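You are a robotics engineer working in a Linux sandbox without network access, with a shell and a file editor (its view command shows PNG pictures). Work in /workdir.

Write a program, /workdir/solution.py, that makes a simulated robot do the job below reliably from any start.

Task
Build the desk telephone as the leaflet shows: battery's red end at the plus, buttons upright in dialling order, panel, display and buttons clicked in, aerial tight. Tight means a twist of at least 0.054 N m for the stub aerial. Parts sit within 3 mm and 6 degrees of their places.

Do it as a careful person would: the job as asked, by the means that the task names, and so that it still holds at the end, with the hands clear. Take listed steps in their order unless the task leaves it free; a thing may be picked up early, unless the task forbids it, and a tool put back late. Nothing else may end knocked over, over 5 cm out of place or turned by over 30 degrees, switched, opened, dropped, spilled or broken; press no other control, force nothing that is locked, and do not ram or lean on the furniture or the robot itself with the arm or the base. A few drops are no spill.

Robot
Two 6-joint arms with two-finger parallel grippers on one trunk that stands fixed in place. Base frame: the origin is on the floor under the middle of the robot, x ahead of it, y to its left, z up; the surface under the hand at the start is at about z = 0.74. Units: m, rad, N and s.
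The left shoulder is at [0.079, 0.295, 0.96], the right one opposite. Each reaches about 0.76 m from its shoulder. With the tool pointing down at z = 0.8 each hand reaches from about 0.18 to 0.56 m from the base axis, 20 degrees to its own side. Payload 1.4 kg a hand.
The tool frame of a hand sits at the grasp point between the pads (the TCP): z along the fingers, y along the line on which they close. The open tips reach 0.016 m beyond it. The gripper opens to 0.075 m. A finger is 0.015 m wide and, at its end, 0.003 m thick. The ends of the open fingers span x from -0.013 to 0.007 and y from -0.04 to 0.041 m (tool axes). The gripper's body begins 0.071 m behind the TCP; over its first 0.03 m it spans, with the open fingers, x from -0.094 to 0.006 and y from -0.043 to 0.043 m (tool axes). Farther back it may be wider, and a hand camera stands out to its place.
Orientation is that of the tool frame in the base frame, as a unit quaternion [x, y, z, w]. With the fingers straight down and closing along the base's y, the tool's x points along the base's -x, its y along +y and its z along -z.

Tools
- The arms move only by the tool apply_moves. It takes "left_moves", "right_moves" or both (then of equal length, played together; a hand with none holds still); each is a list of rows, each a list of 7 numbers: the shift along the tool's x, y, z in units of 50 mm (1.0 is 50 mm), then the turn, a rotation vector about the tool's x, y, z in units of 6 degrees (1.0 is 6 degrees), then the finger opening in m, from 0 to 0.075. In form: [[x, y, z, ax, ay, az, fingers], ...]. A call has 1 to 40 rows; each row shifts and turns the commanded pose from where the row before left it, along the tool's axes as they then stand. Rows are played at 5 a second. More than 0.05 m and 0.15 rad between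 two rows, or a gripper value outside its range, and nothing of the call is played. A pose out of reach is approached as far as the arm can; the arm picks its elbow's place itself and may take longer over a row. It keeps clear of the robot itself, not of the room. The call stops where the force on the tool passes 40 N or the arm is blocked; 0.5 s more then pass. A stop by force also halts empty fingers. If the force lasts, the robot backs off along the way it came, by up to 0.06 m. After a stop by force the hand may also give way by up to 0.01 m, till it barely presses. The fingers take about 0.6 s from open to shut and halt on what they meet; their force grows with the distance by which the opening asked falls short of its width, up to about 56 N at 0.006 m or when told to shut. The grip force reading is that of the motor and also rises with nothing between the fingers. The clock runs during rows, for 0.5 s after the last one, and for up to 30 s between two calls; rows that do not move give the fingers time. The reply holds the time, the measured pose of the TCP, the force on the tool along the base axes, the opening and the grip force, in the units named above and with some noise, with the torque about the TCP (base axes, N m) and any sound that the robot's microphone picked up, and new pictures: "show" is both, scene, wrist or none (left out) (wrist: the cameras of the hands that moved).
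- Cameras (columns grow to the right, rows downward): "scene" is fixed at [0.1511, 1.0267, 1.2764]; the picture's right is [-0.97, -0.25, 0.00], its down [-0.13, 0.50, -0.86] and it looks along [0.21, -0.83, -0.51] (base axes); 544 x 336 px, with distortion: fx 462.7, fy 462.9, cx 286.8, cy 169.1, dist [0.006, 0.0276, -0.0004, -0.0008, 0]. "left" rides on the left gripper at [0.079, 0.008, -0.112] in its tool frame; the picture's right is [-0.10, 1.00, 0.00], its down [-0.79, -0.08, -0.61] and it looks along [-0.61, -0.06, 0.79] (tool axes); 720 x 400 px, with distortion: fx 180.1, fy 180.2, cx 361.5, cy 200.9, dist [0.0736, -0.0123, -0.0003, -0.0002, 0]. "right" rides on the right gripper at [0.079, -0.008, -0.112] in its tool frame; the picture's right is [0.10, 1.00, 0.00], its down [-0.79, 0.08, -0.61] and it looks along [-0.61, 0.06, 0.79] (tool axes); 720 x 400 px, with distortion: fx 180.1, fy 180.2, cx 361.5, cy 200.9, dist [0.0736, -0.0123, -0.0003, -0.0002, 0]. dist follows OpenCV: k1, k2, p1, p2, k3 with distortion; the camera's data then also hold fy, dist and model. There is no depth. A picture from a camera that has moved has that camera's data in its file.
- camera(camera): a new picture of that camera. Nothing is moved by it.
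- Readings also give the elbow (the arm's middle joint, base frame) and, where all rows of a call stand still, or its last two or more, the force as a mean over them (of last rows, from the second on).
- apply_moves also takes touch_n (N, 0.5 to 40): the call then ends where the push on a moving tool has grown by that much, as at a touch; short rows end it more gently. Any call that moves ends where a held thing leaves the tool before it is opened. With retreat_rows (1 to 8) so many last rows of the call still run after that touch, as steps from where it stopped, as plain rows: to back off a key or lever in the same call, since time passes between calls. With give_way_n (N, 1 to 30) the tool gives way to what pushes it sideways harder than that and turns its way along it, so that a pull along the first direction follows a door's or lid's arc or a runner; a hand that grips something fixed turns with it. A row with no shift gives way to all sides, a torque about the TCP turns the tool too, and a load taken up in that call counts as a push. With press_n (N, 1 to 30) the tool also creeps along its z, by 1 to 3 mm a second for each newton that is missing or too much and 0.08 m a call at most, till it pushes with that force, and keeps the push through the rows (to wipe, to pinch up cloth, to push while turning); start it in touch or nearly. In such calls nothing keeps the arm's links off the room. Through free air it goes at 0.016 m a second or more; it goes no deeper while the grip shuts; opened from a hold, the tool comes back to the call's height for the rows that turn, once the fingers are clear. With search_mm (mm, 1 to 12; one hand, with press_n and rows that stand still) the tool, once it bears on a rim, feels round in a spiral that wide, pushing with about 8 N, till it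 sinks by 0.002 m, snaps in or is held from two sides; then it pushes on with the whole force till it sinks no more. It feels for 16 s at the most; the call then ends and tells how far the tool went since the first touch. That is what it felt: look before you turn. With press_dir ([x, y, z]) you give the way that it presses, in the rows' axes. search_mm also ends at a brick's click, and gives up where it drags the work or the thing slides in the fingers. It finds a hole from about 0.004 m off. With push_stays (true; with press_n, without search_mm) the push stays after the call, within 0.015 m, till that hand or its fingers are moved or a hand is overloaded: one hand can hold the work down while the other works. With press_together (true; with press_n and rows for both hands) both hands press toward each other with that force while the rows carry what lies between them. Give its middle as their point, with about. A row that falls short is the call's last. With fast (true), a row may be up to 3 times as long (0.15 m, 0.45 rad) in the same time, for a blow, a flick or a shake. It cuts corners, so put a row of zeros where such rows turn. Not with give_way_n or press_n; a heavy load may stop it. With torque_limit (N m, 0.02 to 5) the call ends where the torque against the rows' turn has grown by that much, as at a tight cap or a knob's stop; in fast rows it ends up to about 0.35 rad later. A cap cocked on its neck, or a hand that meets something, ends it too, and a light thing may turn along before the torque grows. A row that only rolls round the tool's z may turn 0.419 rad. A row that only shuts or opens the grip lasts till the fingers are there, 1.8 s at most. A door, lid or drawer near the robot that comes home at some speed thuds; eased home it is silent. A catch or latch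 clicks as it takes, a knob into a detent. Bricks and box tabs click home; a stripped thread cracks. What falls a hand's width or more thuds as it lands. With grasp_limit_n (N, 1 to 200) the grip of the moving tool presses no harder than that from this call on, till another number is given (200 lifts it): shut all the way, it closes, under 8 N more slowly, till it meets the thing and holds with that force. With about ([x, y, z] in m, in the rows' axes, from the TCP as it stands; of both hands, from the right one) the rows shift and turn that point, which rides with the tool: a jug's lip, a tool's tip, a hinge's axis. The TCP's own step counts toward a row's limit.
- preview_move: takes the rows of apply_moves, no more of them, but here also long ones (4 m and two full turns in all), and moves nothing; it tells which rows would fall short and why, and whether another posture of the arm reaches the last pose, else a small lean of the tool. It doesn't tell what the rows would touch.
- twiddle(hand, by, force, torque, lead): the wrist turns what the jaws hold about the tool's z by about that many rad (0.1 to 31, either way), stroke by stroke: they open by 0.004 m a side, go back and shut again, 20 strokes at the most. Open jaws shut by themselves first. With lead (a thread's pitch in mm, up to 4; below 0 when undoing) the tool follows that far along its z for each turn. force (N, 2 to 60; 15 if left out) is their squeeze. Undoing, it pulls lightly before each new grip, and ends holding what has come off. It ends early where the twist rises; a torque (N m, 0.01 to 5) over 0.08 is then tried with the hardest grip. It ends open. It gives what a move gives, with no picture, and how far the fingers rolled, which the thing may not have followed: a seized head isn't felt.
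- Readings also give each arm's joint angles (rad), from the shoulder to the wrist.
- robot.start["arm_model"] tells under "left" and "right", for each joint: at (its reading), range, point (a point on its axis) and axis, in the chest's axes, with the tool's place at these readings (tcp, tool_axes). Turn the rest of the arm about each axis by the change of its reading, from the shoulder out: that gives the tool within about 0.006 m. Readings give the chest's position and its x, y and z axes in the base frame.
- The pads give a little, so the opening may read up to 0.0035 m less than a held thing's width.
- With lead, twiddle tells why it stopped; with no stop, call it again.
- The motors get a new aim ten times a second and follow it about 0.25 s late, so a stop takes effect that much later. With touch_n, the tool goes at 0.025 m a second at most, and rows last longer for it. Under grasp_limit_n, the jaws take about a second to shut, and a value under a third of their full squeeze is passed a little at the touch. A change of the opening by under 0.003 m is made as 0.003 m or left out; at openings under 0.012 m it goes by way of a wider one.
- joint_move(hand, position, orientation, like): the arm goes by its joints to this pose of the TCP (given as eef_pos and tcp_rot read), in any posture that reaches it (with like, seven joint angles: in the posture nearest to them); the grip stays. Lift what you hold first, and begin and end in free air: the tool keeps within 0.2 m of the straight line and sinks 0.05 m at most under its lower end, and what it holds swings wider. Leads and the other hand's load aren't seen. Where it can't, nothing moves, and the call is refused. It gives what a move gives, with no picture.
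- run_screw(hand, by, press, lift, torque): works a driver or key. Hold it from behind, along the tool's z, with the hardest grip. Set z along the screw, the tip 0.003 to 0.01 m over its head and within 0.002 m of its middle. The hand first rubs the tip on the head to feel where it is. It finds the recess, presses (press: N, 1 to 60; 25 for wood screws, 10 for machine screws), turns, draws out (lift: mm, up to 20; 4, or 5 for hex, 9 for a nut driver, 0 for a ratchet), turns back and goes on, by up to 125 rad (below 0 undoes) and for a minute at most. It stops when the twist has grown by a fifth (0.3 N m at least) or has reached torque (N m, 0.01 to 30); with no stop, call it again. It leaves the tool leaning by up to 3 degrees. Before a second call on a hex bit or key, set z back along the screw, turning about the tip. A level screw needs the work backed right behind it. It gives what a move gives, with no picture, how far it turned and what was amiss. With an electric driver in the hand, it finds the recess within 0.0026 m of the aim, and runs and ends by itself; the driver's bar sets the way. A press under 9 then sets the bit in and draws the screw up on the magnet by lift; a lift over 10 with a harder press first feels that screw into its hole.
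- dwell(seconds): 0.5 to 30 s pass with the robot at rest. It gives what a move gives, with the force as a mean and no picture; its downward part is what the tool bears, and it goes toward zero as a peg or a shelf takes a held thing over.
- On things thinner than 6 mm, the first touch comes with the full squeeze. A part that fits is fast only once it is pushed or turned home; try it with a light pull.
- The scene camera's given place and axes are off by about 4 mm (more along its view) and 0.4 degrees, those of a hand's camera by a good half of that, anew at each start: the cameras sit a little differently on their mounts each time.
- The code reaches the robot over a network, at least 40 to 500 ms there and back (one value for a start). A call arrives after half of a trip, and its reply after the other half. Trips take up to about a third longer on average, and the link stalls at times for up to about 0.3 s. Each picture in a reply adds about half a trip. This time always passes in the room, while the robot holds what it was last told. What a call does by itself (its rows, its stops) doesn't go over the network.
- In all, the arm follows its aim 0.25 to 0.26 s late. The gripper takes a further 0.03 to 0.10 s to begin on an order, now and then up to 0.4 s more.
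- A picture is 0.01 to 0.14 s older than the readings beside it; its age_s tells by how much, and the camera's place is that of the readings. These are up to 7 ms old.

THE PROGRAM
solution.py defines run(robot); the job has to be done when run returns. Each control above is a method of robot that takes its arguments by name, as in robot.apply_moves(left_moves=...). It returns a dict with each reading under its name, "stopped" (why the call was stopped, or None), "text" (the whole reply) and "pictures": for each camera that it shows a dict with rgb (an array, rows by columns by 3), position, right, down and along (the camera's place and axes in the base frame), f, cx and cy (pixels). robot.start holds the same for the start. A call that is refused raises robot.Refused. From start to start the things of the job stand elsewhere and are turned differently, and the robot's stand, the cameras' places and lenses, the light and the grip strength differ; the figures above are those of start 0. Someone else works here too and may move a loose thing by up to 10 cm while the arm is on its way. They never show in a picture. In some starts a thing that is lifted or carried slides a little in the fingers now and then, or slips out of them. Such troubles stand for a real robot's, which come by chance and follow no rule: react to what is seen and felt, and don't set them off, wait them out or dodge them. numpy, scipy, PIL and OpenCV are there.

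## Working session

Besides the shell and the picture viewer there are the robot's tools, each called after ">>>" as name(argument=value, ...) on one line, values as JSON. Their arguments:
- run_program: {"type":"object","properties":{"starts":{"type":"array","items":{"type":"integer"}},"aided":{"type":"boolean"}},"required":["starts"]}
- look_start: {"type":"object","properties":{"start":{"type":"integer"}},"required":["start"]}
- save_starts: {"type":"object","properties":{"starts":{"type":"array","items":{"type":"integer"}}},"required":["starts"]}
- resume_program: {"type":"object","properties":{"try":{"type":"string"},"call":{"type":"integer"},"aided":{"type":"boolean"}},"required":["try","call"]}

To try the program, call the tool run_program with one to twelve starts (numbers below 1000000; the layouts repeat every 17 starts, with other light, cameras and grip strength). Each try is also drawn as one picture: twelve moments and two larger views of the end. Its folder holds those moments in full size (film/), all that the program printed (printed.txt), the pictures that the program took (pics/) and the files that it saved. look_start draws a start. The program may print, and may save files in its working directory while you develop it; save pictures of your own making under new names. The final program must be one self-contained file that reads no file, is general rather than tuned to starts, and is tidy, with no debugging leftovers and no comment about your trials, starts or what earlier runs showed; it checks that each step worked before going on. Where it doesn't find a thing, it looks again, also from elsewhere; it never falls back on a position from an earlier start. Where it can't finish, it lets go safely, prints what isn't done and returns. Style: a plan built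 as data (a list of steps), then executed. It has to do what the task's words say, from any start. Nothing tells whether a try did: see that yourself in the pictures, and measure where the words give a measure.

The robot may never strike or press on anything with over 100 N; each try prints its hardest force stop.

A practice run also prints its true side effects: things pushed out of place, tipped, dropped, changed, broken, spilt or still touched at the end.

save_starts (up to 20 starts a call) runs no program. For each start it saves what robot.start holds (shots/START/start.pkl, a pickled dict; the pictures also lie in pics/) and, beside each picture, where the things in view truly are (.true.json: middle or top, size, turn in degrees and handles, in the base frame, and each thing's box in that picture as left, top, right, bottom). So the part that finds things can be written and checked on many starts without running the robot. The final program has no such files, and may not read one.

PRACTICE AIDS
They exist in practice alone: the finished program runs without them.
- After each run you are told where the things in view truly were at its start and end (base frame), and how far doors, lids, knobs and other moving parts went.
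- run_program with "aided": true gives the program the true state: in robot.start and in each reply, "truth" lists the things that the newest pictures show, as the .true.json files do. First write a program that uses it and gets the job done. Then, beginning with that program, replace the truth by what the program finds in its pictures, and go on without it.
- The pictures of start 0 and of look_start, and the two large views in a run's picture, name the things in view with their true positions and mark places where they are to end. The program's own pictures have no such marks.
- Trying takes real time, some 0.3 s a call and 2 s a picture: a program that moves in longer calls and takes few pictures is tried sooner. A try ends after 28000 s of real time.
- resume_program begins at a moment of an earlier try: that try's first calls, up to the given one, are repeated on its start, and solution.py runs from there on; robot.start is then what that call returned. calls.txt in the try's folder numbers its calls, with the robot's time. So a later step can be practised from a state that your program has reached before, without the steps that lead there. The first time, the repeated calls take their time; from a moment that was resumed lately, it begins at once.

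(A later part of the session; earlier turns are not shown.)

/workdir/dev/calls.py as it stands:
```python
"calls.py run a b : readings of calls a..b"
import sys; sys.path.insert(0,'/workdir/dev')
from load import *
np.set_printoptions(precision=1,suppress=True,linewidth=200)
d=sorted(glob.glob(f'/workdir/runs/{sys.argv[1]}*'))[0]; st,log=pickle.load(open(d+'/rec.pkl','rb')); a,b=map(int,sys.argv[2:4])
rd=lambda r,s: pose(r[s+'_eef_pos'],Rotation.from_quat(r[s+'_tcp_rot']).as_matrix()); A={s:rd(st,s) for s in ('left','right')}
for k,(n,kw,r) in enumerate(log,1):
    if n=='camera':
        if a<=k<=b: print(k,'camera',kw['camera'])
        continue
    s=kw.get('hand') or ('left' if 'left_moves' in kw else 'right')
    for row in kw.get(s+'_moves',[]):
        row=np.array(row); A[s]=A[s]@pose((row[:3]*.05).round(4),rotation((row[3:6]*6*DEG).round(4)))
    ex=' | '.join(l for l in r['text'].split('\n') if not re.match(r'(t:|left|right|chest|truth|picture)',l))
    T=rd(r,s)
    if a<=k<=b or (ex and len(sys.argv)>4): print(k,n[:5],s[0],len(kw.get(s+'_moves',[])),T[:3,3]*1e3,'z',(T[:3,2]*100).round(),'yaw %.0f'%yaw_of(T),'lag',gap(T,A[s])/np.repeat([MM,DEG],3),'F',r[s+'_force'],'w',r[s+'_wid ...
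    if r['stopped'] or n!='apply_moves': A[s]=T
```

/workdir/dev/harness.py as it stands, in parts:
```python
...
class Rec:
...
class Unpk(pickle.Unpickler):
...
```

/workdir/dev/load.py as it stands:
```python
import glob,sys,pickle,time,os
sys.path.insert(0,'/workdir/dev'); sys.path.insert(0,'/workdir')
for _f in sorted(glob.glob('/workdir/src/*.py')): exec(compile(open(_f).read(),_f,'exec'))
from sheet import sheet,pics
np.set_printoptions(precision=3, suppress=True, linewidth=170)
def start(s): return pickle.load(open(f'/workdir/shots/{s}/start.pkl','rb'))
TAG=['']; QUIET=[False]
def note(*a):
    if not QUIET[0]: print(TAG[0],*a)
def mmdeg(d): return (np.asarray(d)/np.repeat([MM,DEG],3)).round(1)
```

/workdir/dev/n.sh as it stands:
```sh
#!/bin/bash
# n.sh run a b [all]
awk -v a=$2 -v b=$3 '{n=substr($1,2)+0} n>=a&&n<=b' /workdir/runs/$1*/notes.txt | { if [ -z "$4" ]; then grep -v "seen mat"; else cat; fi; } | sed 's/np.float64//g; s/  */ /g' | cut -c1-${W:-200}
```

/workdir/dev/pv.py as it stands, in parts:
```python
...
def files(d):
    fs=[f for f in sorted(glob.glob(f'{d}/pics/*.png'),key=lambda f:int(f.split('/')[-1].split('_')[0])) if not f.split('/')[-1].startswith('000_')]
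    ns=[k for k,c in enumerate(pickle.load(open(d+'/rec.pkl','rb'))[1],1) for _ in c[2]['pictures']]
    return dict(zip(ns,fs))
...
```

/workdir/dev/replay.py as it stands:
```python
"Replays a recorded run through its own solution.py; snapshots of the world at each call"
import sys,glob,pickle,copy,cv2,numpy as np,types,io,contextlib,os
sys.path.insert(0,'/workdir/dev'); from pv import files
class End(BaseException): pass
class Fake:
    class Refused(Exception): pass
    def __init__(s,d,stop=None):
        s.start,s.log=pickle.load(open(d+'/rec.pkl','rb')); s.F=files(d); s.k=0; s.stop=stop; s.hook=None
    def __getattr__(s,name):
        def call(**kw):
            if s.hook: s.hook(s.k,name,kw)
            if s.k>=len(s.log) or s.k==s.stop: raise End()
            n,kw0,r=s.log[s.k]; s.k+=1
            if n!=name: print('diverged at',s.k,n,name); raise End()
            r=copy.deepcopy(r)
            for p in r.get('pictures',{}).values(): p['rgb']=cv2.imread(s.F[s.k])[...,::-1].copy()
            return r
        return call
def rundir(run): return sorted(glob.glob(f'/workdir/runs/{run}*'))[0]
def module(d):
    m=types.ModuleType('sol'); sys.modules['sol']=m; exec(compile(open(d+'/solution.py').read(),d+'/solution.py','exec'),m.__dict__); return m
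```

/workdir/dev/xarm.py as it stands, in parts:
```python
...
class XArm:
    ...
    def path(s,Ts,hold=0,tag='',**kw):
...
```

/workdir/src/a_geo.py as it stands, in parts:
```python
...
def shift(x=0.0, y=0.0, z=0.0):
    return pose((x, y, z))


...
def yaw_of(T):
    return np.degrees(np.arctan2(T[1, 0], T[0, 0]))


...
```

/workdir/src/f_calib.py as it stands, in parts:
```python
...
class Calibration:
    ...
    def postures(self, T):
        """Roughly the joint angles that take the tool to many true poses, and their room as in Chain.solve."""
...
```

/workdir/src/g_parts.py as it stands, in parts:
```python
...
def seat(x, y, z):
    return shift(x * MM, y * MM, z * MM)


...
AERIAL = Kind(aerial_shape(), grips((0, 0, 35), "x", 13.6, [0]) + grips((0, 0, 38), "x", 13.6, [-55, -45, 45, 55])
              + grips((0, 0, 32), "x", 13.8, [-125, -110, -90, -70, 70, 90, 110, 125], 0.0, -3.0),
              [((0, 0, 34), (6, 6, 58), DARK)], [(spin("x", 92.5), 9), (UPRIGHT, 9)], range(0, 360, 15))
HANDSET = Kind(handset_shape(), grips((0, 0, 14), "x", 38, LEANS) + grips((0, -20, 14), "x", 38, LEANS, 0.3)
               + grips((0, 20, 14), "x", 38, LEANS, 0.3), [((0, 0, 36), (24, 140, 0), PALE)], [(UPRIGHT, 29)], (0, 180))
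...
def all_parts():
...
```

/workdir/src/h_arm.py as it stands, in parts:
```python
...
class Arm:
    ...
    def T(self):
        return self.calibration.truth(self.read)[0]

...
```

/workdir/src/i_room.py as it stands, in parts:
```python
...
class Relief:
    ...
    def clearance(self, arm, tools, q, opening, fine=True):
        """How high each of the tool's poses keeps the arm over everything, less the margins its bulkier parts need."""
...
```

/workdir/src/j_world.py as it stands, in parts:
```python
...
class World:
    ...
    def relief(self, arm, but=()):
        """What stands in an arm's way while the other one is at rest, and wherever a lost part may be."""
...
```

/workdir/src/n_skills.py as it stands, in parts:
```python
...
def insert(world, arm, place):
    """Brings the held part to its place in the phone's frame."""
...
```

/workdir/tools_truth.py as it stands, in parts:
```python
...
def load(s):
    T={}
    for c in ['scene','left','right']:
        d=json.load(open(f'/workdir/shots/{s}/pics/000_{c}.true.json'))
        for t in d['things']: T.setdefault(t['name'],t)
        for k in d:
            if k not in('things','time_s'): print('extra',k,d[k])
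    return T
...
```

```bash
cd /workdir; grep -n "STEP\|TROUBLE" runs/033_start112/notes.txt | tail -22 | cut -c1-120; dev/n.sh 033_start112 345 465 | grep -v "press\|held" | cut -c1-170 | head -70
```

```text
1:#0 STEP find the parts
50:#30 STEP set the base in place
71:#45 STEP fit the speaker
94:#69 STEP fit the battery
115:#94 STEP fit the board
148:#135 STEP fit the panel
173:#164 STEP fit the display
212:#212 STEP fit button call
263:#279 STEP fit button 1
297:#319 STEP fit button 2
301:#325 TROUBLE fit button 2 the fingers missed the button 2
324:#354 STEP fit button 3
415:#460 TROUBLE fit button 3 the button 3 does not click in
419:#464 TROUBLE fit button 3 the button 3 is not where it was
425:#470 TROUBLE fit button 3 the button 3 is not where it was
431:#476 TROUBLE fit button 3 the button 3 is not where it was
437:#482 TROUBLE fit button 3 the button 3 is not where it was
443:#488 TROUBLE fit button 3 the button 3 is not where it was
444:#488 STEP take the hands clear
#346 settled in 5 [-0.8 0.2 0.3 -0. -0.3 -0.1]
#347 kin [-0.5 -0.9 2.4 -0.5 -0.1 -0.2] 
#350 sight off [-0.3 -1.1 0.7 -0.6 -0.1 -0.2] push 6.3
#354 done button 2 0.90 [ 0. 1.4 1.5 -3.9 1.1 0.2] ['snap']
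#354 STEP fit button 3
#354 hop button 3 0.17 None [96. 81.]
#356 take button 3 left lean 8 sup 0.82 [ 0.3 0. 0. -0.7 -3.5 1.5]
#363 grip [-0.5 -0.2 -0.3 0.5 -0.6 0. ] w 19.0 sup 0.22 [-1. 0. 0.1 -0. 0. 0. ] sz 0.31
#366 sight off [-2.1 3.2 23.6 0.9 0.5 1.1] push 0.82
#368 sight off [ 0.2 -0.3 12.3 -0.1 -0.1 0.1] push 1.85
#370 settled in 2 [ 0.4 -0.5 0.2 -0.1 0. 0. ]
#371 kin [-0.4 -0.8 6.4 -0. 0.1 -0.1] 
#372 sway (3, 0) [0.45, -0.94, 15.16] [439.2 147.6 803.1] 
#373 sway (-3, 0) [-3.91, 2.47, 14.4] [438.2 144.7 802.8] 
#374 sway (0, 3) [1.02, -0.26, 17.14] [438. 145.6 802.6] 
#375 sway (0, -3) [-4.38, 1.59, 16.01] [439.2 146.6 802.6] 
#376 sway (4, -3) [-1.18, -1.35, 17.62] [439.5 148. 802.6] 
#377 sway (4, 3) [0.82, -0.29, 18.47] [438.2 146.8 802.4] 
#378 sway (-4, 3) [-2.63, 3.32, 18.22] [437.8 144.4 802.3] 
#379 sway (-4, -3) [-4.84, 2.03, 18.4] [438.9 144.9 802.6] 
#381 sight off [ 0.6 0.4 7.6 0.7 -0. -0.4] push 19.23
#384 sight off [-2.6 1.3 15. 0.7 0.6 -0.3] push 1.28
#385 settled in 1 [-0.1 0.1 0.3 0.1 0.2 -0.1]
#386 kin [-1.1 0.7 6.1 0. 0.4 -0.2] 
#387 sway (3, 0) [0.3, -1.39, 15.79] [438.3 148. 802.7] 
#388 sway (-3, 0) [-3.83, 2.89, 14.56] [437. 144.9 802.6] 
#389 sway (0, 3) [1.19, -0.01, 17.63] [437.1 146. 802.5] 
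#390 sway (0, -3) [-4.93, 1.3, 16.61] [438.6 147.2 802.5] 
#391 sway (4, -3) [-1.72, -0.96, 17.44] [438.4 148.3 802.2] 
#392 sway (4, 3) [1.1, -0.4, 18.02] [437.5 148. 801.7] 
#393 sway (-4, 3) [-2.61, 3.3, 18.3] [436.5 145.2 801.6] 
#394 sway (-4, -3) [-4.46, 2.4, 20.15] [437.5 145.3 801.6] 
#396 sight off [-0.8 1.1 7. 0.5 0.3 0.9] push 20.17
#399 sight off [-2.9 2.1 15.5 0.6 0.9 0.9] push 0.28
#401 settled in 2 [-0.2 0.6 0.5 0. -0. -0.2]
#402 kin [-1.3 0.8 5.5 -0. -0. -0.2] 
#403 sway (3, 0) [0.9, -0.75, 13.61] [438. 148.1 802.3] 
#404 sway (-3, 0) [-3.44, 2.86, 13.75] [437.2 145.3 802. ] 
#405 sway (0, 3) [1.31, 0.37, 16.21] [436.9 145.8 802. ] 
#406 sway (0, -3) [-5.04, 2.0, 16.02] [438.5 147.6 801.6] 
#407 sway (4, -3) [-0.62, -0.85, 18.27] [438.5 148.7 801.4] 
#408 sway (4, 3) [0.66, -0.23, 18.58] [437.8 149.1 800.9] 
#409 sway (-4, 3) [-2.49, 3.4, 16.61] [436.9 145.8 801.3] 
#410 sway (-4, -3) [-4.39, 2.62, 18.45] [437.9 146.3 801.1] 
#412 sight off [-0.5 2.3 6.2 0.8 0.1 -0. ] push 19.49
#415 sight off [-2.2 2.2 16. 0.6 0.6 -0. ] push 0.77
#419 settled in 4 [-0.4 -0. 1.1 -0.1 -0. -0. ]
#420 kin [-1.4 1.1 5.2 -0.1 0.2 0. ] 
#421 sway (3, 0) [0.88, -1.14, 13.8] [438.2 148.2 801.7] 
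#422 sway (-3, 0) [-3.89, 2.88, 12.18] [437.3 145.2 801.5] 
#423 sway (0, 3) [1.38, 0.3, 10.59] [437.5 146.2 799.4] 
#425 sight off [-0.4 1.5 3.4 0.2 -0.4 0.3] push 7.66
#432 done button 3 0.54 [ 1.9 0.9 0.3 1.6 0.2 -2.2] []
#460 TROUBLE fit button 3 the button 3 does not click in
#462 hop button 3 0.15 None [96. 81.]
#464 take button 3 left lean 1 sup 0.38 [ 2.7 -3.6 0. -0. -0. 4.9]
#464 TROUBLE fit button 3 the button 3 is not where it was
```

```bash
cd /workdir; dev/n.sh 033_start114 30 175 | grep -v "press\|held\|sight off\|kin \|settled" | cut -c1-190 | head -50
```

```text
#30 base 0.43/0.48 0.18/0.18 0.18/0.17 0.14/0.14
#30 panel 0.67/0.55 0.28/0.41 0.16/0.35 0.15/0.26
#30 handset 0.49/0.67 0.44/0.21 0.43/0.27 0.43/0.25
#30 board 0.59/0.59
#30 display 0.59/0.76 0.17/0.21 0.15/0.14 0.14/0.20
#30 battery 0.52/0.63 0.07/0.18
#30 speaker 0.70/0.71 0.23/0.20 0.21/0.20 0.19/0.17
#30 aerial 0.69/0.70 0.43/0.22 0.35/0.24 0.16/0.19
#30 button 1 0.71/0.45 0.71/0.54 0.69/0.61 0.69/0.45 0.68/0.39 0.67/0.43 0.66/0.65 0.66/0.56 0.65/0.61 0.64/0.34 0.64/0.48 0.61/0.49 0.55/0.52 0.28/0.25 0.27/0.24 0.26/0.25 0.26/0.25 0.24/0.
#30 base 0.43/0.56 0.19/0.20 0.19/0.23 0.14/0.18
#30 panel 0.72/0.60 0.30/0.38 0.17/0.29 0.17/0.37
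#30 handset 0.50/0.69 0.43/0.25 0.42/0.25 0.36/0.22
#30 board 0.60/0.66
#30 display 0.58/0.75 0.18/0.21 0.15/0.19 0.14/0.13
#30 battery 0.56/0.69 0.09/0.22
#30 speaker 0.69/0.74 0.25/0.24 0.21/0.20 0.19/0.17
#30 aerial 0.69/0.72 0.41/0.21 0.35/0.23 0.16/0.18
#30 button 1 0.86/0.64 0.79/0.70 0.76/0.60 0.76/0.47 0.74/0.71 0.74/0.66 0.74/0.57 0.73/0.61 0.71/0.44 0.71/0.63 0.69/0.54 0.66/0.55 0.62/0.65 0.28/0.25 0.27/0.22 0.25/0.24 0.25/0.26 0.24/0.
#30 STEP set the base in place
#30 bench 485 now inf best [1.38 1.74 2.1 ]
#33 take base left lean 10 sup 0.80 [0.2 0. 0.2 0. 0.1 0. ]
#38 grip [ 0.5 -0.3 -0.1 0.2 0.6 0.1] w 60.7 sup 0.78 [ 0.2 0.3 -0.7 -0.7 0. -0.2] sz 0.51
#43 put z 0.4 -1.75 tilt 0
#46 lies 0.81 [-0. -0. 0. -0. -0. 0.]
#46 STEP fit the speaker
#46 hop speaker 0.00 None [0 0]
#48 take speaker left lean 1 sup 0.75 [-0.2 -0.1 -0.1 0.1 0.6 1.1]
#52 grip [-0.8 1. -0. -0.3 -0.2 -0.3] w 20.1 sup 0.61 [-0.1 -0. -0.2 -0. -0. 0. ] sz 0.56
#67 done speaker 0.68 [ 1.7 2.2 2.1 3.6 -1.4 2. ] []
#69 done speaker 0.63 [ 1.3 0.1 0.1 0.1 -2.9 3.5] []
#69 STEP fit the battery
#69 hop battery 0.09 None [0 0]
#71 take battery left lean 8 sup 0.69 [ 0.1 0.1 -0.1 1.8 -0.4 0.4]
#76 grip [ 1.1 -0.4 -0.3 -0.8 -0.4 0. ] w 30.7 sup 0.72 [ 0.6 -0. 0.1 0.1 0.3 -0.3] sz 0.50
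#91 done battery 0.80 [ 0.5 -1. -1.2 -0.3 2.4 -0.4] []
#91 STEP fit the board
#94 take board right lean 40 sup 0.78 [ 0.3 -0.7 0.1 -0. -0.6 -0.2]
#98 turn 15 2.492089426874145 0.0327 0.034
#110 board 
#110 board 
#110 board 
#110 board 
#140 board 
#140 board 
#140 board 
#140 board 
#140 TROUBLE fit the board can't find the board
#146 board 
#146 board 
#146 board 
```

```bash
cd /workdir/dev; dev=1; ./n.sh 033_start114 91 111 all | cut -c1-150 | head -20; python - <<'E'
import sys; sys.path.insert(0,'/workdir/dev')
from pv import files
F=files('/workdir/runs/033_start114'); print([n for n in F if 90<n<112])
F=files('/workdir/runs/033_start112'); print([n for n in F if 300<n<370])
E
python pv.py 033_start114 2 1 0,0,720,400 94 106 108 110
```

```text
#91 seen mat 0.35 [0. 1.] cam [-0.5 -0.6 -0.7 0.2 0.1 -0.1] base:73 batt:65 pane:72 9:88 [ 0. 0.1 -0. ]
#91 done battery 0.80 [ 0.5 -1. -1.2 -0.3 2.4 -0.4] []
#91 STEP fit the board
#94 seen mat 0.46 [0. 0.] cam [ 2.4 0. 2.4 -0.1 0.4 0.5] base:77 boar:78 #:68 [-0.1 0. 0. ]
#94 take board right lean 40 sup 0.78 [ 0.3 -0.7 0.1 -0. -0.6 -0.2]
#98 turn 15 2.492089426874145 0.0327 0.034
#106 seen mat 0.82 [0. 1.] cam [-2.5 -1.8 0.6 0.1 -0.2 -0.1] base:54 disp:76 1:66 2:73 3:63 call:80 4:91 5:75 6:86 7:72 8:66 *:87 0:76 #:72 [-0.1 -0.5
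#108 seen mat 0.81 [0. 0.] cam [-2.9 0.2 0.2 0. -0.1 0. ] disp:72 1:58 2:73 3:58 call:89 4:92 5:69 6:75 7:73 8:73 *:67 0:65 #:70 [-0.1 0.2 -0. ]
#110 seen mat 0.65 [0. 0.] cam [2.4 2. 1. 0.1 0.1 0.1] [0. 0. 0.]
#110 board 
#110 board 
#110 board 
#110 board 
[91, 94, 106, 108, 110]
[304, 307, 309, 315, 319, 321, 329, 331, 336, 339, 341, 350, 354, 356, 363, 366, 368]
```

View /tmp/a.png

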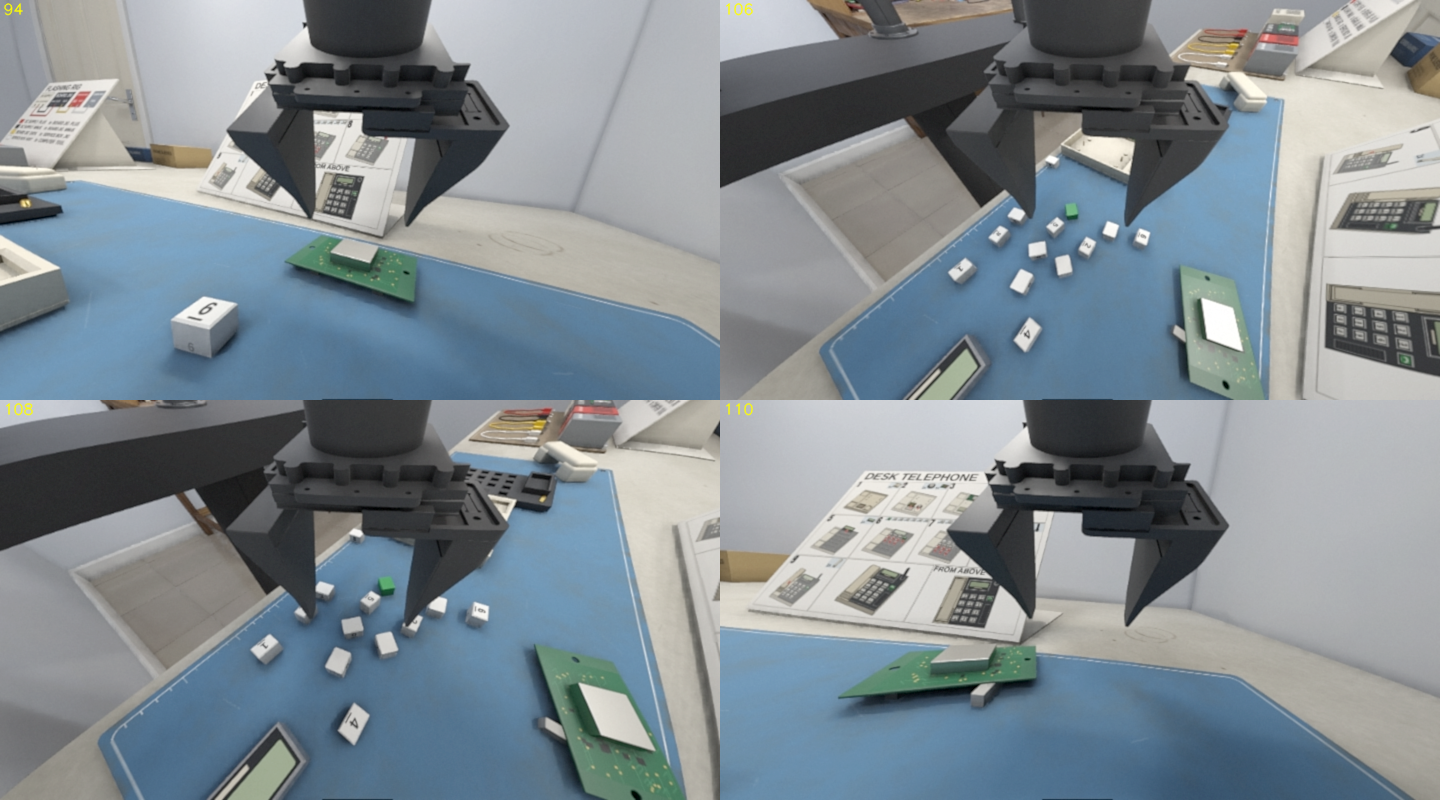

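```bash
cd /workdir/dev; ./n.sh 033_start112 319 336 | cut -c1-170; python pv.py 033_start112 4 2.2 270,150,180,170 321 329 331 336 356 363 366 368 381 425 432 464; python calls.py 033_start112 321 327 | cut -c1-150;  python calls.py 033_start112 356 365 | cut -c1-150
```

```text
#319 done button 1 0.93 [ 0.1 0.2 0.9 3.7 -0.7 0.3] ['snap']
#319 STEP fit button 2
#319 hop button 2 0.83 None [108. 92.]
#321 take button 2 left lean 21 sup 0.76 [ 1.1 -0.7 -0. -0.4 -2.5 -1.2]
#325 TROUBLE fit button 2 the fingers missed the button 2
#329 check button 2 0.58 [-2.63 2.18 0.34]
#329 hop button 2 0.63 None [108. 92.]
#331 take button 2 left lean 19 sup 0.78 [-0.8 -1.5 0. -0.9 -1.3 0.7]
#336 grip [-0.2 1. -0.5 -0. -0.1 0.1] w 19.0 sup 0.65 [-1.1 0. 0.1 -0. 0.1 0.1] sz 0.38
321 apply l 1 [454.3 -84.  798.5] z [ 36.   3. -93.] yaw -173 lag [-2.6  1.5 -4.6  0.3  0.8  0.3] F [-1.5, 1.1, -1.5] w 0.032 
322 apply l 3 [458.3 -86.4 783.8] z [ 41.   0. -91.] yaw -173 lag [-1.5  1.5 -4.1  0.2  1.   0.6] F [3.7, -4.7, -0.7] w 0.032 
323 apply l 8 [458.2 -88.1 777.9] z [ 42.  -0. -91.] yaw -173 lag [-0.6 -0.2  0.5 -0.   0.6  0.5] F [-4.0, 3.9, 1.6] w 0.032 
324 apply l 8 [456.7 -86.5 771.1] z [ 42.   0. -91.] yaw -173 lag [-1.1 -0.3 -1.7  0.1  0.7  0.5] F [2.7, -3.5, 1.1] w 0.032 
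325 apply l 4 [457.4 -85.9 770.1] z [ 42.  -0. -91.] yaw -173 lag [-0.4  0.3 -2.7  0.   0.6  0.3] F [4.4, -3.5, 0.6] w 0.0221 
326 apply l 3 [458.8 -88.3 772.1] z [ 42.  -1. -91.] yaw -173 lag [ 1.  -2.1 -0.7 -0.3  0.3  0.3] F [-4.1, 4.4, -0.2] w 0.0302 
327 apply l 1 [461.3 -89.9 809.6] z [ 43.  -2. -90.] yaw -173 lag [ 2.6 -2.1 -2.6 -0.6 -0.5  0. ] F [-0.8, 2.3, 0.0] w 0.0302 
356 apply l 1 [353.9 -86.8 805.8] z [ 14.  -1. -99.] yaw -178 lag [-0.6 -1.4  1.6  0.1  0.7 -0.4] F [-1.1, 0.9, 2.3] w 0.032 
357 apply l 3 [350.3 -86.8 780.2] z [ 20.  -2. -98.] yaw -176 lag [-4.1 -2.7 -1.9 -0.1  1.7 -0.4] F [2.7, -6.2, 0.9] w 0.032 
358 apply l 8 [358.3 -89.9 778.7] z [ 22.  -4. -98.] yaw -175 lag [ 0.1 -7.   3.2 -1.5  0.6  0.1] F [-1.9, -1.0, 3.0] w 0.032 
359 apply l 8 [353.2 -79.  771.9] z [ 22.   1. -98.] yaw -176 lag [-0.5 -0.4  1.4 -0.2  0.5  0.6] F [-2.8, 4.0, 0.4] w 0.032 
360 apply l 8 [355.9 -84.5 774. ] z [ 23.  -0. -97.] yaw -176 lag [ 1.6  0.8  1.7  0.3 -0.1  0.9] F [-0.1, 1.3, 1.1] w 0.032 
361 apply l 8 [353.3 -85.9 773.4] z [ 23.  -1. -97.] yaw -176 lag [ 1.2  0.8  1.2  0.3 -0.1  0.6] F [-0.8, 0.7, 0.7] w 0.032 
362 apply l 4 [353.6 -85.7 773.1] z [ 22.  -1. -97.] yaw -176 lag [1.5 1.  0.9 0.1 0.1 0.6] F [-3.9, 4.5, 0.5] w 0.019 
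363 apply l 1 [353.6 -85.8 773. ] z [ 22.  -1. -97.] yaw -176 lag [1.5 0.9 0.8 0.1 0.1 0.6] F [-3.4, 5.4, 1.5] w 0.019 
364 apply l 1 [355.3 -86.3 792.5] z [ 23.  -1. -97.] yaw -176 lag [ 1.6 -0.9 -5.6 -0.  -0.2  0.1] F [-1.0, 0.4, -2.2] w 0.019 
365 apply l 21 [434.2 154.5 820.2] z [  0. -17. -99.] yaw 94 lag [-2.6  2.2  0.1  0.8  0.4  0.9] F [-2.6, 1.1, 0.1] w 0.019 
```

View /tmp/a.png

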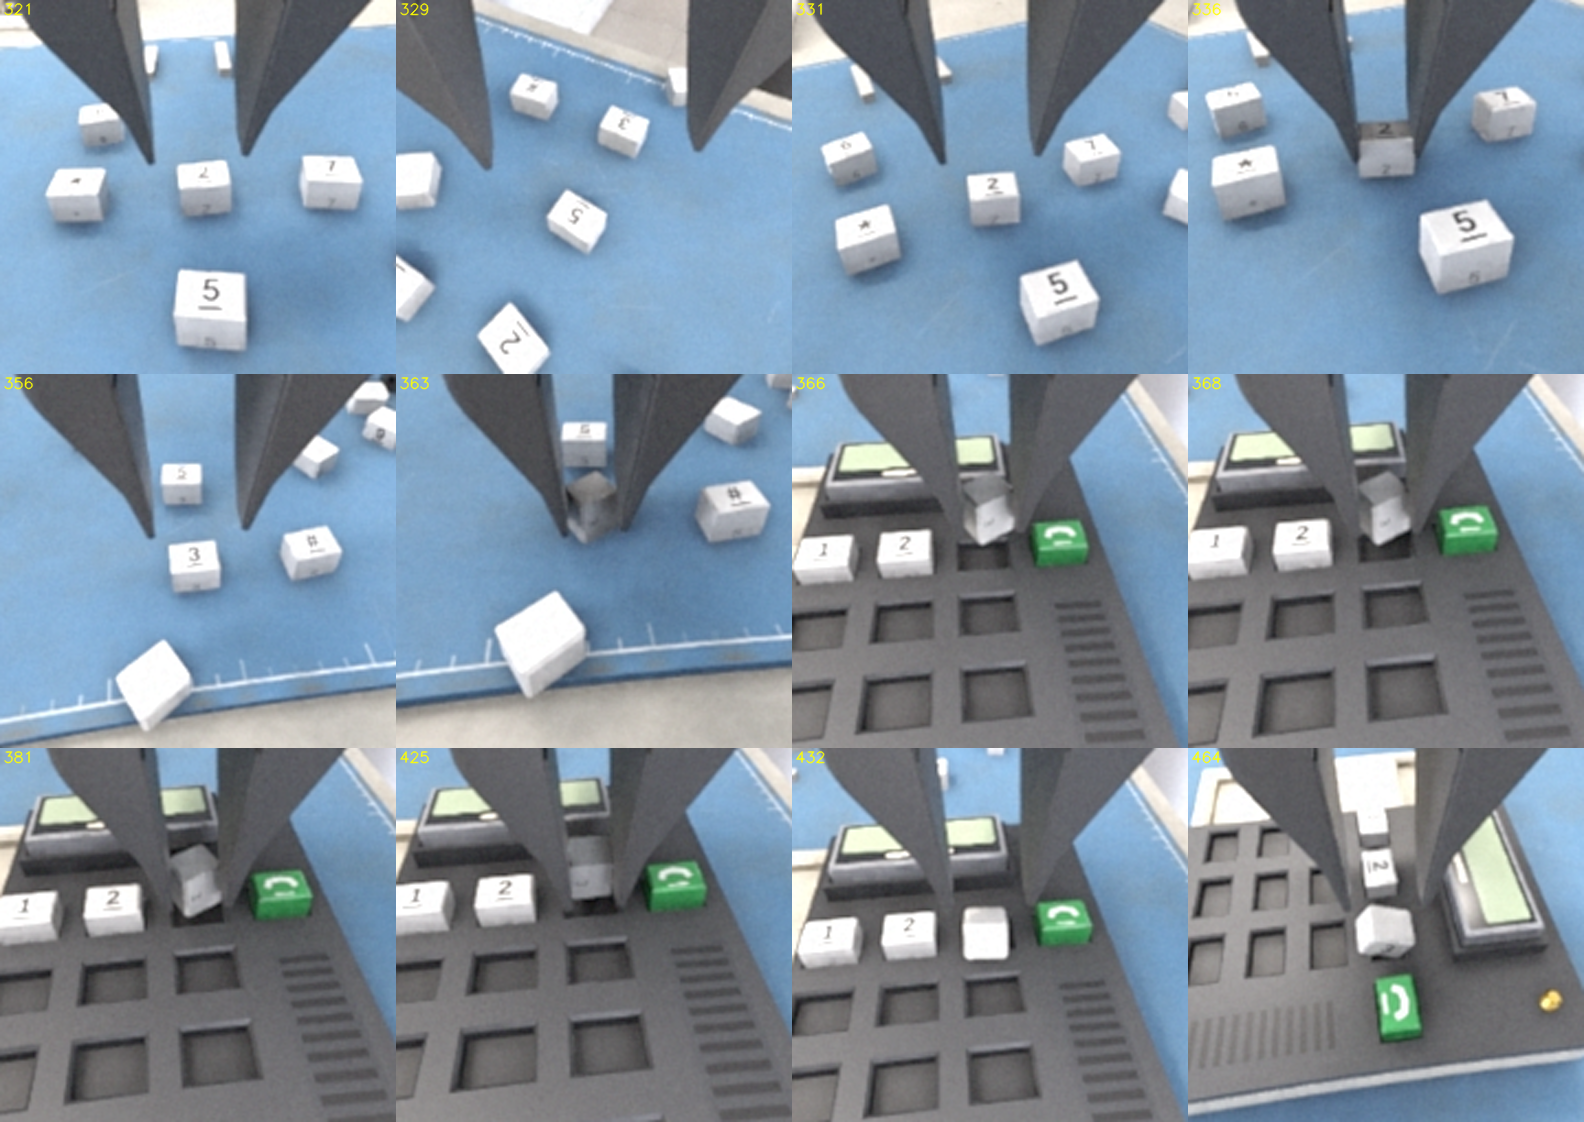

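```bash
cd /workdir; n=$(grep "STEP lay the" runs/033_start109/notes.txt | cut -d' ' -f1 | tr -d '#'); dev/n.sh 033_start109 $n $((n+45)) | grep -v "press\|held" | cut -c1-150 | head -24; dev/n.sh 033_start109 1080 1113 | cut -c1-150 | head -20;  echo; grep -h "stroke " runs/033_start1{09,11,13}/notes.txt | awk '{printf "%s/%s%s ", $3,$4,($NF=="[]"&&$(NF-1)=="None"?"":"*" $7)} END {print ""}' | fold -w 200; grep -h "run up" runs/033*/notes.txt | wc -l;  grep -h "strokes" runs/033*/notes.txt
```

```text
#807 STEP lay the handset in its cradle
#810 take handset left lean 20 sup 0.77 [-0.3 -0.9 0.2 0.2 0. -0.2]
#813 turn 15 46.327340650673904 0.0374 0.038
#825 handset 0.62/0.73 0.29/0.17 0.27/0.16 0.18/0.15
#827 take handset left lean 20 sup 0.77 [ 0.1 -0.1 -0.3 -0.1 -0.1 -0. ]
#830 turn -15 7.698434779925719 0.0374 0.038
#842 handset 0.62/0.74 0.29/0.17 0.29/0.16 0.20/0.15
#844 take handset left lean 20 sup 0.78 [ 0.2 -0.1 -0.2 0. -0. -0.1]
#848 turn -15 12.846922208987934 0.0374 0.038
#1087 handset 0.64/0.74 0.24/0.23 0.23/0.33 0.22/0.28
#1087 hop handset 1.08 None [0 0]
#1089 take handset left lean 10 sup 0.65 [ 0.1 -0.1 0. -0.1 0.2 -0.1]
#1093 grip [ 0.8 -0. 0.7 0. 0.6 0.1] w 37.4 sup 0.53 [-0.5 0.1 -0.1 -0. -0. 0.2] sz 0.42
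#1096 held 0.47 -> 0.54 [-0.1 -0.2 -0.3 -0.1 -0.4 0.1] 0.04
#1096 sight off [-2.7 3.2 26.1 0.4 0. 0.3] push -0.68
#1098 held 0.48 -> 0.56 [-0.3 -0.3 -0.2 0. -0.9 0. ] 0.07
#1098 sight off [ 1.2 1. 14.8 0.3 -0.3 0.3] push 0.33
#1099 settled in 1 [ 0.1 0.2 -0. 0.3 -0.3 0.3]
#1100 kin [-0.2 0.1 3.1 0.2 -0.3 0.2] 
#1101 press 2.3 [0.53, -0.34, 3.65] [467.7 46.7 792.3] 
#1102 press 3.8 [-3.94, 2.33, 4.42] [467.6 46.8 792. ] 
#1103 press 5.3 [-2.17, 1.47, 6.51] [467.6 46.9 791.6] 
#1104 press 6.8 [-0.2, 0.31, 8.43] [467.4 47. 791.3] 
#1105 held 0.47 -> 0.53 [-0.8 0. -0.7 -0.1 -0.9 -0.1] 0.08
#1105 sight off [-0.2 0.8 1.1 0.1 -0.1 0.2] push 8.21
#1109 done handset 0.63 [-0.2 0.5 0.2 0.5 -0.1 0.2] []
#1109 STEP take the hands clear

1.64/1.6 1.65/3.3 1.65/5.0 1.64/6.6 1.64/8.2 1.64/9.9 1.65/11.5 1.64/13.2 1.65/14.8 1.65/16.5 1.65/18.1 0.76/18.9*-0.07 0.02/18.9*-0.15 0.04/18.9*-0.15 0.03/19.0*-0.09 1.38/1.4 1.38/2.8 1.38/4.1 1.38/
5.5 1.38/6.9 1.38/8.3 1.37/9.7 1.37/11.0 1.38/12.4 1.38/13.8 1.37/15.2 1.38/16.5 1.37/17.9 0.91/18.8*0.09 0.02/18.8*-0.06 0.01/18.9*-0.06 0.01/18.9*-0.12 1.65/1.7 1.65/3.3 1.66/5.0 1.66/6.6 1.66/8.3 1
.65/9.9 1.65/11.6 1.65/13.2 1.65/14.9 1.66/16.5 1.66/18.2 0.65/18.8*-0.15 0.03/18.9*-0.16 0.03/18.9*-0.14 0.03/18.9*-0.09 
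70
#723   strokes right 105 0.47745464904884316
#834   strokes left 30 inf
#834   strokes left 30 inf
#834   strokes left 30 inf
#834   strokes left 30 inf
#834   strokes left 30 inf
#834   strokes left 30 inf
#802   strokes right 90 0.8366448522282516
#685   strokes right 105 0.4762778587783375
```

```bash
cd /workdir; dev/n.sh 033_start110 30 75 | grep -v "press\|held" | cut -c1-150 | tail -n +19 | head -16; echo; n=$(grep "STEP fit the display" runs/033_start111/notes.txt | cut -d' ' -f1 | tr -d '#'); dev/n.sh 033_start111 $n $((n+85)) | grep -v "press" | cut -c1-150 | head -48
```

```text
#30 STEP set the base in place
#30 bench 233 now 0.62 best [0.62 0.97 1.04]
#30 choice 0 [ 0.45 -0.03] -176 0.62 0.62 ((3.1322535360723034), np.int64(0))
#30 choice 2 [ 0.45 -0.03] -90 1.68 1.88 ((3.0852107907120194), np.int64(2))
#30 choice 9 [ 0.46 -0.03] 180 1.75 1.75 ((3.0852107907120194), np.int64(2))
#30 choice 36 [ 0.48 -0.02] -165 2.17 2.17 ((3.0852107907120194), np.int64(2))
#30 choice 3 [ 0.45 -0.02] 90 2.51 3.17 ((3.0852107907120194), np.int64(2))
#30 choice 43 [ 0.48 -0. ] 165 2.6 2.6 ((3.0852107907120194), np.int64(2))
#32 take base right lean 19 sup 0.30 [ 1.9 -5.3 -0.2 0.1 -0.1 1. ]
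#32 TROUBLE set the base in place the base is not where it was
#36 check base 0.28 [-5.57 -6.07 0.12]
#43 base 0.45/0.71 0.28/0.27 0.19/0.27 0.18/0.22
#43 bench 233 now 2.84 best [1. 1.07 1.12]
#43 choice 2 [ 0.45 -0.03] -90 1.76 2.2 ((3.3877868318324245), np.int64(2))
#43 choice 9 [ 0.46 -0.03] 180 1.81 1.86 ((3.3877868318324245), np.int64(2))
#43 choice 36 [ 0.48 -0.02] -165 2.2 2.25 ((3.3877868318324245), np.int64(2))

#146 done panel 0.63 [-0.2 3.4 -0.3 -0. 0.1 0.2] ['snap']
#146 STEP fit the display
#149 take display right lean 9 sup 0.80 [-0.3 -0.1 -0.3 0.3 -0.1 -0.3]
#153 turn -15 -69.63578426809516 0.0311 0.032
#153 TROUBLE fit the display the right arm can't reach there
#161 display 0.67/0.74 0.19/0.31 0.10/0.17 0.09/0.18
#161 hop display 0.57 None [0 0]
#163 take display right lean 1 sup 0.78 [-0.2 -0.1 0. 0.2 0. 0. ]
#168 grip [ 0.2 0.2 -1.6 -0.1 0.1 -0. ] w 30.8 sup 0.80 [-0.6 0.1 0.2 0.2 -0.1 0.1] sz 0.55
#171 held 0.84 -> 0.84 [-0.1 -0.1 0.1 0.2 -0. 0.1] 0.00
#171 sight off [-1. -3.4 22.9 -0.6 0.1 -0.5] push -1.36
#173 held 0.82 -> 0.83 [-0.1 -0. 0.1 0.1 -0. 0. ] 0.00
#173 sight off [ 1.3 -1.8 20.8 -0.3 -0.3 -0.1] push 0.59
#179 settled in 6 [-1.5 -0.7 -2.3 -0.6 0.2 0.1]
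#180 kin [ 0.7 0.1 7.7 -0.3 -0.2 0.1] 
#188 held 0.84 -> 0.84 [ 0. -0.1 -0. 0.2 -0. 0. ] 0.00
#188 sight off [-0.6 -0.2 0.4 -0.5 0. 0.3] push 6.88
#198 done display 0.81 [ 1.1 -0.9 4.3 -1.1 3.7 0.5] []
#200 done display 0.88 [-0.2 -0. 5.3 -4.6 8.6 0.4] []
#202 done display 0.58 [1.2 0.6 2.1 0.2 6.7 1.9] []
#202 TROUBLE fit the display the display has not stayed in its seat
#202 hop display 0.28 None [0 0]
#204 take display right lean 11 sup 0.69 [-1. 0.3 0.6 -0.8 0.2 -1.5]
#210 grip [ 0.5 1. 1.9 0.3 -0.1 -0. ] w 31.1 sup 0.60 [ 0.1 -0.1 -0.6 -0.1 0.5 -0.2] sz 0.34
#213 held 0.57 -> 0.69 [ 0.8 0.1 -1.8 -0. 2.6 0.6] 0.18
#213 sight off [-4.2 1.6 22.6 -0.4 0.7 0.6] push -1.63
#215 held 0.57 -> 0.68 [ 0.6 0.2 -1.5 -0.1 1.5 0.7] 0.12
#215 sight off [-0.6 3.2 16.8 0.2 -0. 0.2] push 0.0
#218 settled in 3 [-0.3 -0.2 -0.5 0.2 -0.1 -0.1]
#219 kin [-0.1 0.3 6.9 0.3 -0.3 -0.1] 
#225 held 0.60 -> 0.68 [ 0.7 0.1 -1.6 -0.1 1.5 0.3] 0.07
#225 sight off [ 0.6 -0.1 0.4 0.4 -0.4 -0. ] push 8.93
```

```bash
cd /workdir; cat > dev/state.py <<'E'
"state(run, title): the World at a step's start, under the present code"
import sys; sys.path.insert(0,'/workdir/dev')
from replay import *
import zlib
def state(run,title,m=None):
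    m=m or module('/workdir'); d=rundir(run); S=pickle.load(open(d+'/states.pkl','rb'))
    n=[k for k,v in S.items() if title in v[0]][0]
    F=Fake(d); F.k=n; R=m.Rec(F); R.n=n
    t,W=m.Unpk(io.BytesIO(zlib.decompress(S[n][1]))).load()
    for name,fresh in m.all_parts().items():
        for k,v in vars(fresh).items():
            if k in ('seat','depth','spot') or not hasattr(W.parts[name],k): setattr(W.parts[name],k,v)
    m.note=lambda *a: print(*a)
    return m,W
E
cat > /tmp/t.py <<'E'
import sys; sys.path.insert(0,'/workdir/dev')
from state import *
m,W=state('033_start110','screw'); g=m.__dict__; globals().update({k:v for k,v in g.items() if k[0]!='_' and k not in('run','main')})
a=W.parts['aerial']; print(W.phone.T[:3,3],yaw_of(W.phone.T),a.T[:3,3])
seats=W.phone.T@a.seat@AERIAL.twins[::-1]
for arm in W.arms.values():
    tools=seats@AERIAL.tools[0]
    q,room=arm.calibration.postures(tools)
    print(arm.side,room.round(2),arm.calibration.postures(shift(z=.055)@tools)[1].round(2),arm.calibration.postures(shift(z=.03)@tools)[1].round(2),(W.relief(arm).clearance(arm,tools,q,.032)*1e3).round(),sep='\n')
m,W=state('033_start109','handset',m); h=W.parts['handset']
for arm in W.arms.values():
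    goals=W.phone.T@h.seat@HANDSET.twins; tools=(goals[:,None]@HANDSET.tools).reshape(-1,4,4)
    q,room=arm.calibration.postures(tools); r=W.relief(arm,but=[h])
    print(arm.side,np.where(room>0,(r.clearance(arm,tools,q,.045)*1e3).round(1),np.nan).reshape(-1,16)[:3])
E
export OMP_NUM_THREADS=1 OPENBLAS_NUM_THREADS=1; python /tmp/t.py; cd dev; python calls.py 033_start111 186 198 | cut -c1-150; ./n.sh 033_start111 188 198 | cut -c1-120
```

```text
186 apply r 4 [445.1   3.4 807.8] z [   2.    6. -100.] yaw -92 lag [-0.7 -2.   4.5 -0.7  0.1 -0.3] F [-4.4, -4.5, 4.2] w 0.0308 
187 apply r 4 [444.8   3.9 807.4] z [   1.    6. -100.] yaw -92 lag [-0.9 -1.5  5.6 -0.8  0.2 -0.3] F [-4.3, -3.6, 6.1] w 0.0308 
188 apply r 1 [444.8   3.9 807.4] z [   1.    6. -100.] yaw -92 lag [-0.9 -1.5  5.6 -0.8  0.2 -0.3] F [-4.6, -4.1, 7.8] w 0.0308 
189 apply r 4 [444.9   3.5 806.6] z [   1.    5. -100.] yaw -92 lag [-0.7 -1.9  8.8 -1.   0.2 -0.3] F [2.2, 2.4, 13.3] w 0.0308 
190 apply r 4 [445.1   3.2 805.6] z [   2.    5. -100.] yaw -92 lag [-0.6 -2.2 11.6 -1.   0.1 -0.3] F [0.9, 1.8, 15.8] w 0.0308 
191 apply r 4 [444.9   3.1 805.2] z [   2.    5. -100.] yaw -92 lag [-0.7 -2.3 13.9 -1.   0.  -0.3] F [1.3, 3.0, 19.4] w 0.0308 
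192 apply r 4 [444.8   2.9 804.8] z [   2.    5. -100.] yaw -92 lag [-0.9 -2.5 15.  -1.  -0.1 -0.2] F [1.5, 3.2, 22.3] w 0.0308 
193 apply r 4 [444.9   2.7 804.4] z [   2.    5. -100.] yaw -92 lag [-0.8 -2.8 16.1 -1.  -0.1 -0.3] F [-3.1, -0.1, 20.9] w 0.0308 
194 apply r 4 [444.2   2.1 803.7] z [   2.    5. -100.] yaw -92 lag [-1.5 -3.4 16.9 -1.  -0.1 -0.2] F [0.0, 2.4, 23.2] w 0.0308 
195 apply r 3 [444.4   3.4 807.2] z [   2.    5. -100.] yaw -92 lag [-0.1  0.7  6.4 -0.2 -0.3  0. ] F [-4.6, -3.3, 7.4] w 0.0308 
196 apply r 3 [446.9   3.9 807.3] z [   3.    5. -100.] yaw -92 lag [ 2.4  1.2  6.5 -0.1 -0.7  0.1] F [-2.1, -2.1, 7.6] w 0.0389 
197 apply r 1 [450.1   8.1 837. ] z [   4.    7. -100.] yaw -92 lag [ 3.   4.5 -1.2  0.6 -0.7  0.1] F [-2.0, -1.3, -0.4] w 0.0389 
198 apply r 1 [447.4   5.4 838.7] z [   3.    6. -100.] yaw -92 lag [ 0.3  1.8  0.5  0.2 -0.  -0.1] F [-3.4, -2.9, -0.8] w 0.0389 
#188 held 0.84 -> 0.84 [ 0. -0.1 -0. 0.2 -0. 0. ] 0.00
#188 sight off [-0.6 -0.2 0.4 -0.5 0. 0.3] push 6.88
#189 press 4.0 [1.24, 2.17, 12.7] [447.8 -7.9 803.4] 
#190 press 7.8 [0.02, 1.19, 16.1] [448. -8.2 802.4] 
#191 press 10.4 [1.72, 2.73, 19.46] [447.9 -8.3 802. ] 
#192 press 11.9 [1.42, 2.57, 21.68] [447.8 -8.5 801.6] 
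#193 press 13.4 [-2.46, -0.37, 21.85] [447.9 -8.7 801.2] 
#194 press 14.9 [0.71, 2.39, 23.9] [447.2 -9.3 800.5] 
#198 done display 0.81 [ 1.1 -0.9 4.3 -1.1 3.7 0.5] []Traceback (most recent call last):
  File "/tmp/t.py", line 3, in <module>
    m,W=state('033_start110','screw'); g=m.__dict__; globals().update({k:v for k,v in g.items() if k[0]!='_' and k not in('run','main')})
        ~~~~~^^^^^^^^^^^^^^^^^^^^^^^^
  File "/workdir/dev/state.py", line 7, in state
    n=[k for k,v in S.items() if title in v[0]][0]
      ~~~~~~~~~~~~~~~~~~~~~~~~~~~~~~~~~~~~~~~~~^^^
IndexError: list index out of range
```

```bash
cd /workdir; n=$(grep "STEP lay the" runs/033_start113/notes.txt | cut -d' ' -f1 | tr -d '#'); dev/n.sh 033_start113 $n $((n+165)) | grep -v "press\|sway\|settled" | cut -c1-130 | head -44
```

```text
#803 STEP lay the handset in its cradle
#803 hop handset 0.85 None [0 0]
#806 take handset left lean 0 sup 0.69 [-0.8 -0.4 0. 0.1 0.1 0. ]
#810 grip [ 0.4 -0.5 0.7 0.1 0.1 0.1] w 37.4 sup 0.66 [ 0.8 0.2 -0.6 0.1 -0.4 0.2] sz 0.46
#813 held 0.56 -> 0.58 [-0. 0. 0. -0.1 -0.2 -0.2] 0.01
#813 sight off [-0.1 -1.2 26.5 0.2 0.2 -0.6] push 0.06
#815 held 0.60 -> 0.62 [ 0. -0. -0. -0. -0.1 -0.1] 0.01
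#815 sight off [-0.4 0.1 13.3 0. -0. -0.1] push 0.6
#818 kin [-2. 1.3 2.9 0.4 0.3 0.1] 
#821 held 0.63 -> 0.65 [-0. 0. 0.1 -0.1 -0.3 -0.1] 0.00
#821 sight off [-2.2 1.6 2.6 0.3 0.5 0.1] push 6.96
#824 held 0.59 -> 0.61 [-0. 0. 0.1 -0.1 -0.2 -0.2] 0.01
#824 sight off [-0.7 0.9 17.1 0.1 0.2 0.1] push -0.61
#828 kin [-1.6 1.1 4.4 0.2 0.5 0.1] 
#832 held 0.63 -> 0.66 [-0.1 -0. 0.2 -0. -0.4 -0. ] 0.01
#832 sight off [-2.2 1.8 2.3 0.3 0.4 0.1] push 8.61
#835 held 0.60 -> 0.63 [-0.1 0. 0.1 -0.1 -0.3 -0.2] 0.01
#835 sight off [-0.4 0.8 18.4 0.1 0.1 0.1] push -0.57
#838 kin [-2.1 1.1 4.2 0.1 0.3 -0. ] 
#842 held 0.62 -> 0.65 [-0.1 -0. 0.2 -0. -0.4 -0.1] 0.01
#842 sight off [-2.2 1.8 2.2 0.3 0.4 0.1] push 7.81
#845 held 0.59 -> 0.64 [-0.2 0. 0.1 -0.1 -0.3 -0.2] 0.02
#845 sight off [-1.4 1.3 14.7 0.3 0.5 0.1] push -1.8
#850 kin [-1.4 0.6 4.2 0.2 0.3 0.1] 
#855 held 0.61 -> 0.66 [-0.2 -0. 0.2 -0. -0.5 -0.1] 0.02
#855 sight off [-2.3 1.7 2.1 0.3 0.4 0.1] push 8.22
#858 held 0.57 -> 0.62 [-0.2 0. 0.2 -0.1 -0.4 -0.2] 0.02
#858 sight off [-0.3 0.5 19.3 0. -0. 0.1] push -0.12
#861 kin [-2.2 1.5 3.6 0.3 0.4 0.1] 
#865 held 0.50 -> 0.66 [-0.5 -0. 0.3 -0. -1.1 -0.1] 0.15
#865 sight off [-2.6 1.7 1.6 0.3 0.4 0.1] push 8.31
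#866 TROUBLE lay the handset in its cradle the handset does not go in
#869 held 0.54 -> 0.68 [-0.5 0. 0.1 -0.1 -0.9 -0.1] 0.12
#871 put z 1.2 1.44 tilt 1
#874 lies 0.71 [ 3. -2. 0.3 -0. 0.1 -0.1]
#876 hop handset 0.21 None [0 0]
#878 take handset left lean 1 sup 0.74 [0. 0.3 0.1 0. 0.1 0. ]
#883 grip [ 0.1 0.5 -0.6 -0.1 -0.5 0.1] w 37.4 sup 0.66 [-0.1 -0. 0. 0.1 -0. 0.1] sz 0.27
#886 held 0.55 -> 0.56 [-0. -0.1 0.4 -0. -0. -0.1] 0.00
#886 sight off [-0.8 -1. 25.9 -0. -0.1 -0.4] push 0.55
#888 held 0.59 -> 0.61 [ 0. -0. 0.3 0.1 0.1 -0.1] 0.00
#888 sight off [ 0.3 0.2 13.5 0. -0. -0.2] push 0.11
#893 kin [ 0.8 -0.2 2.8 -0. -0. -0.1] 
#897 held 0.65 -> 0.67 [-0.1 -0.1 0.1 0.3 -0.4 -0.1] 0.00
```

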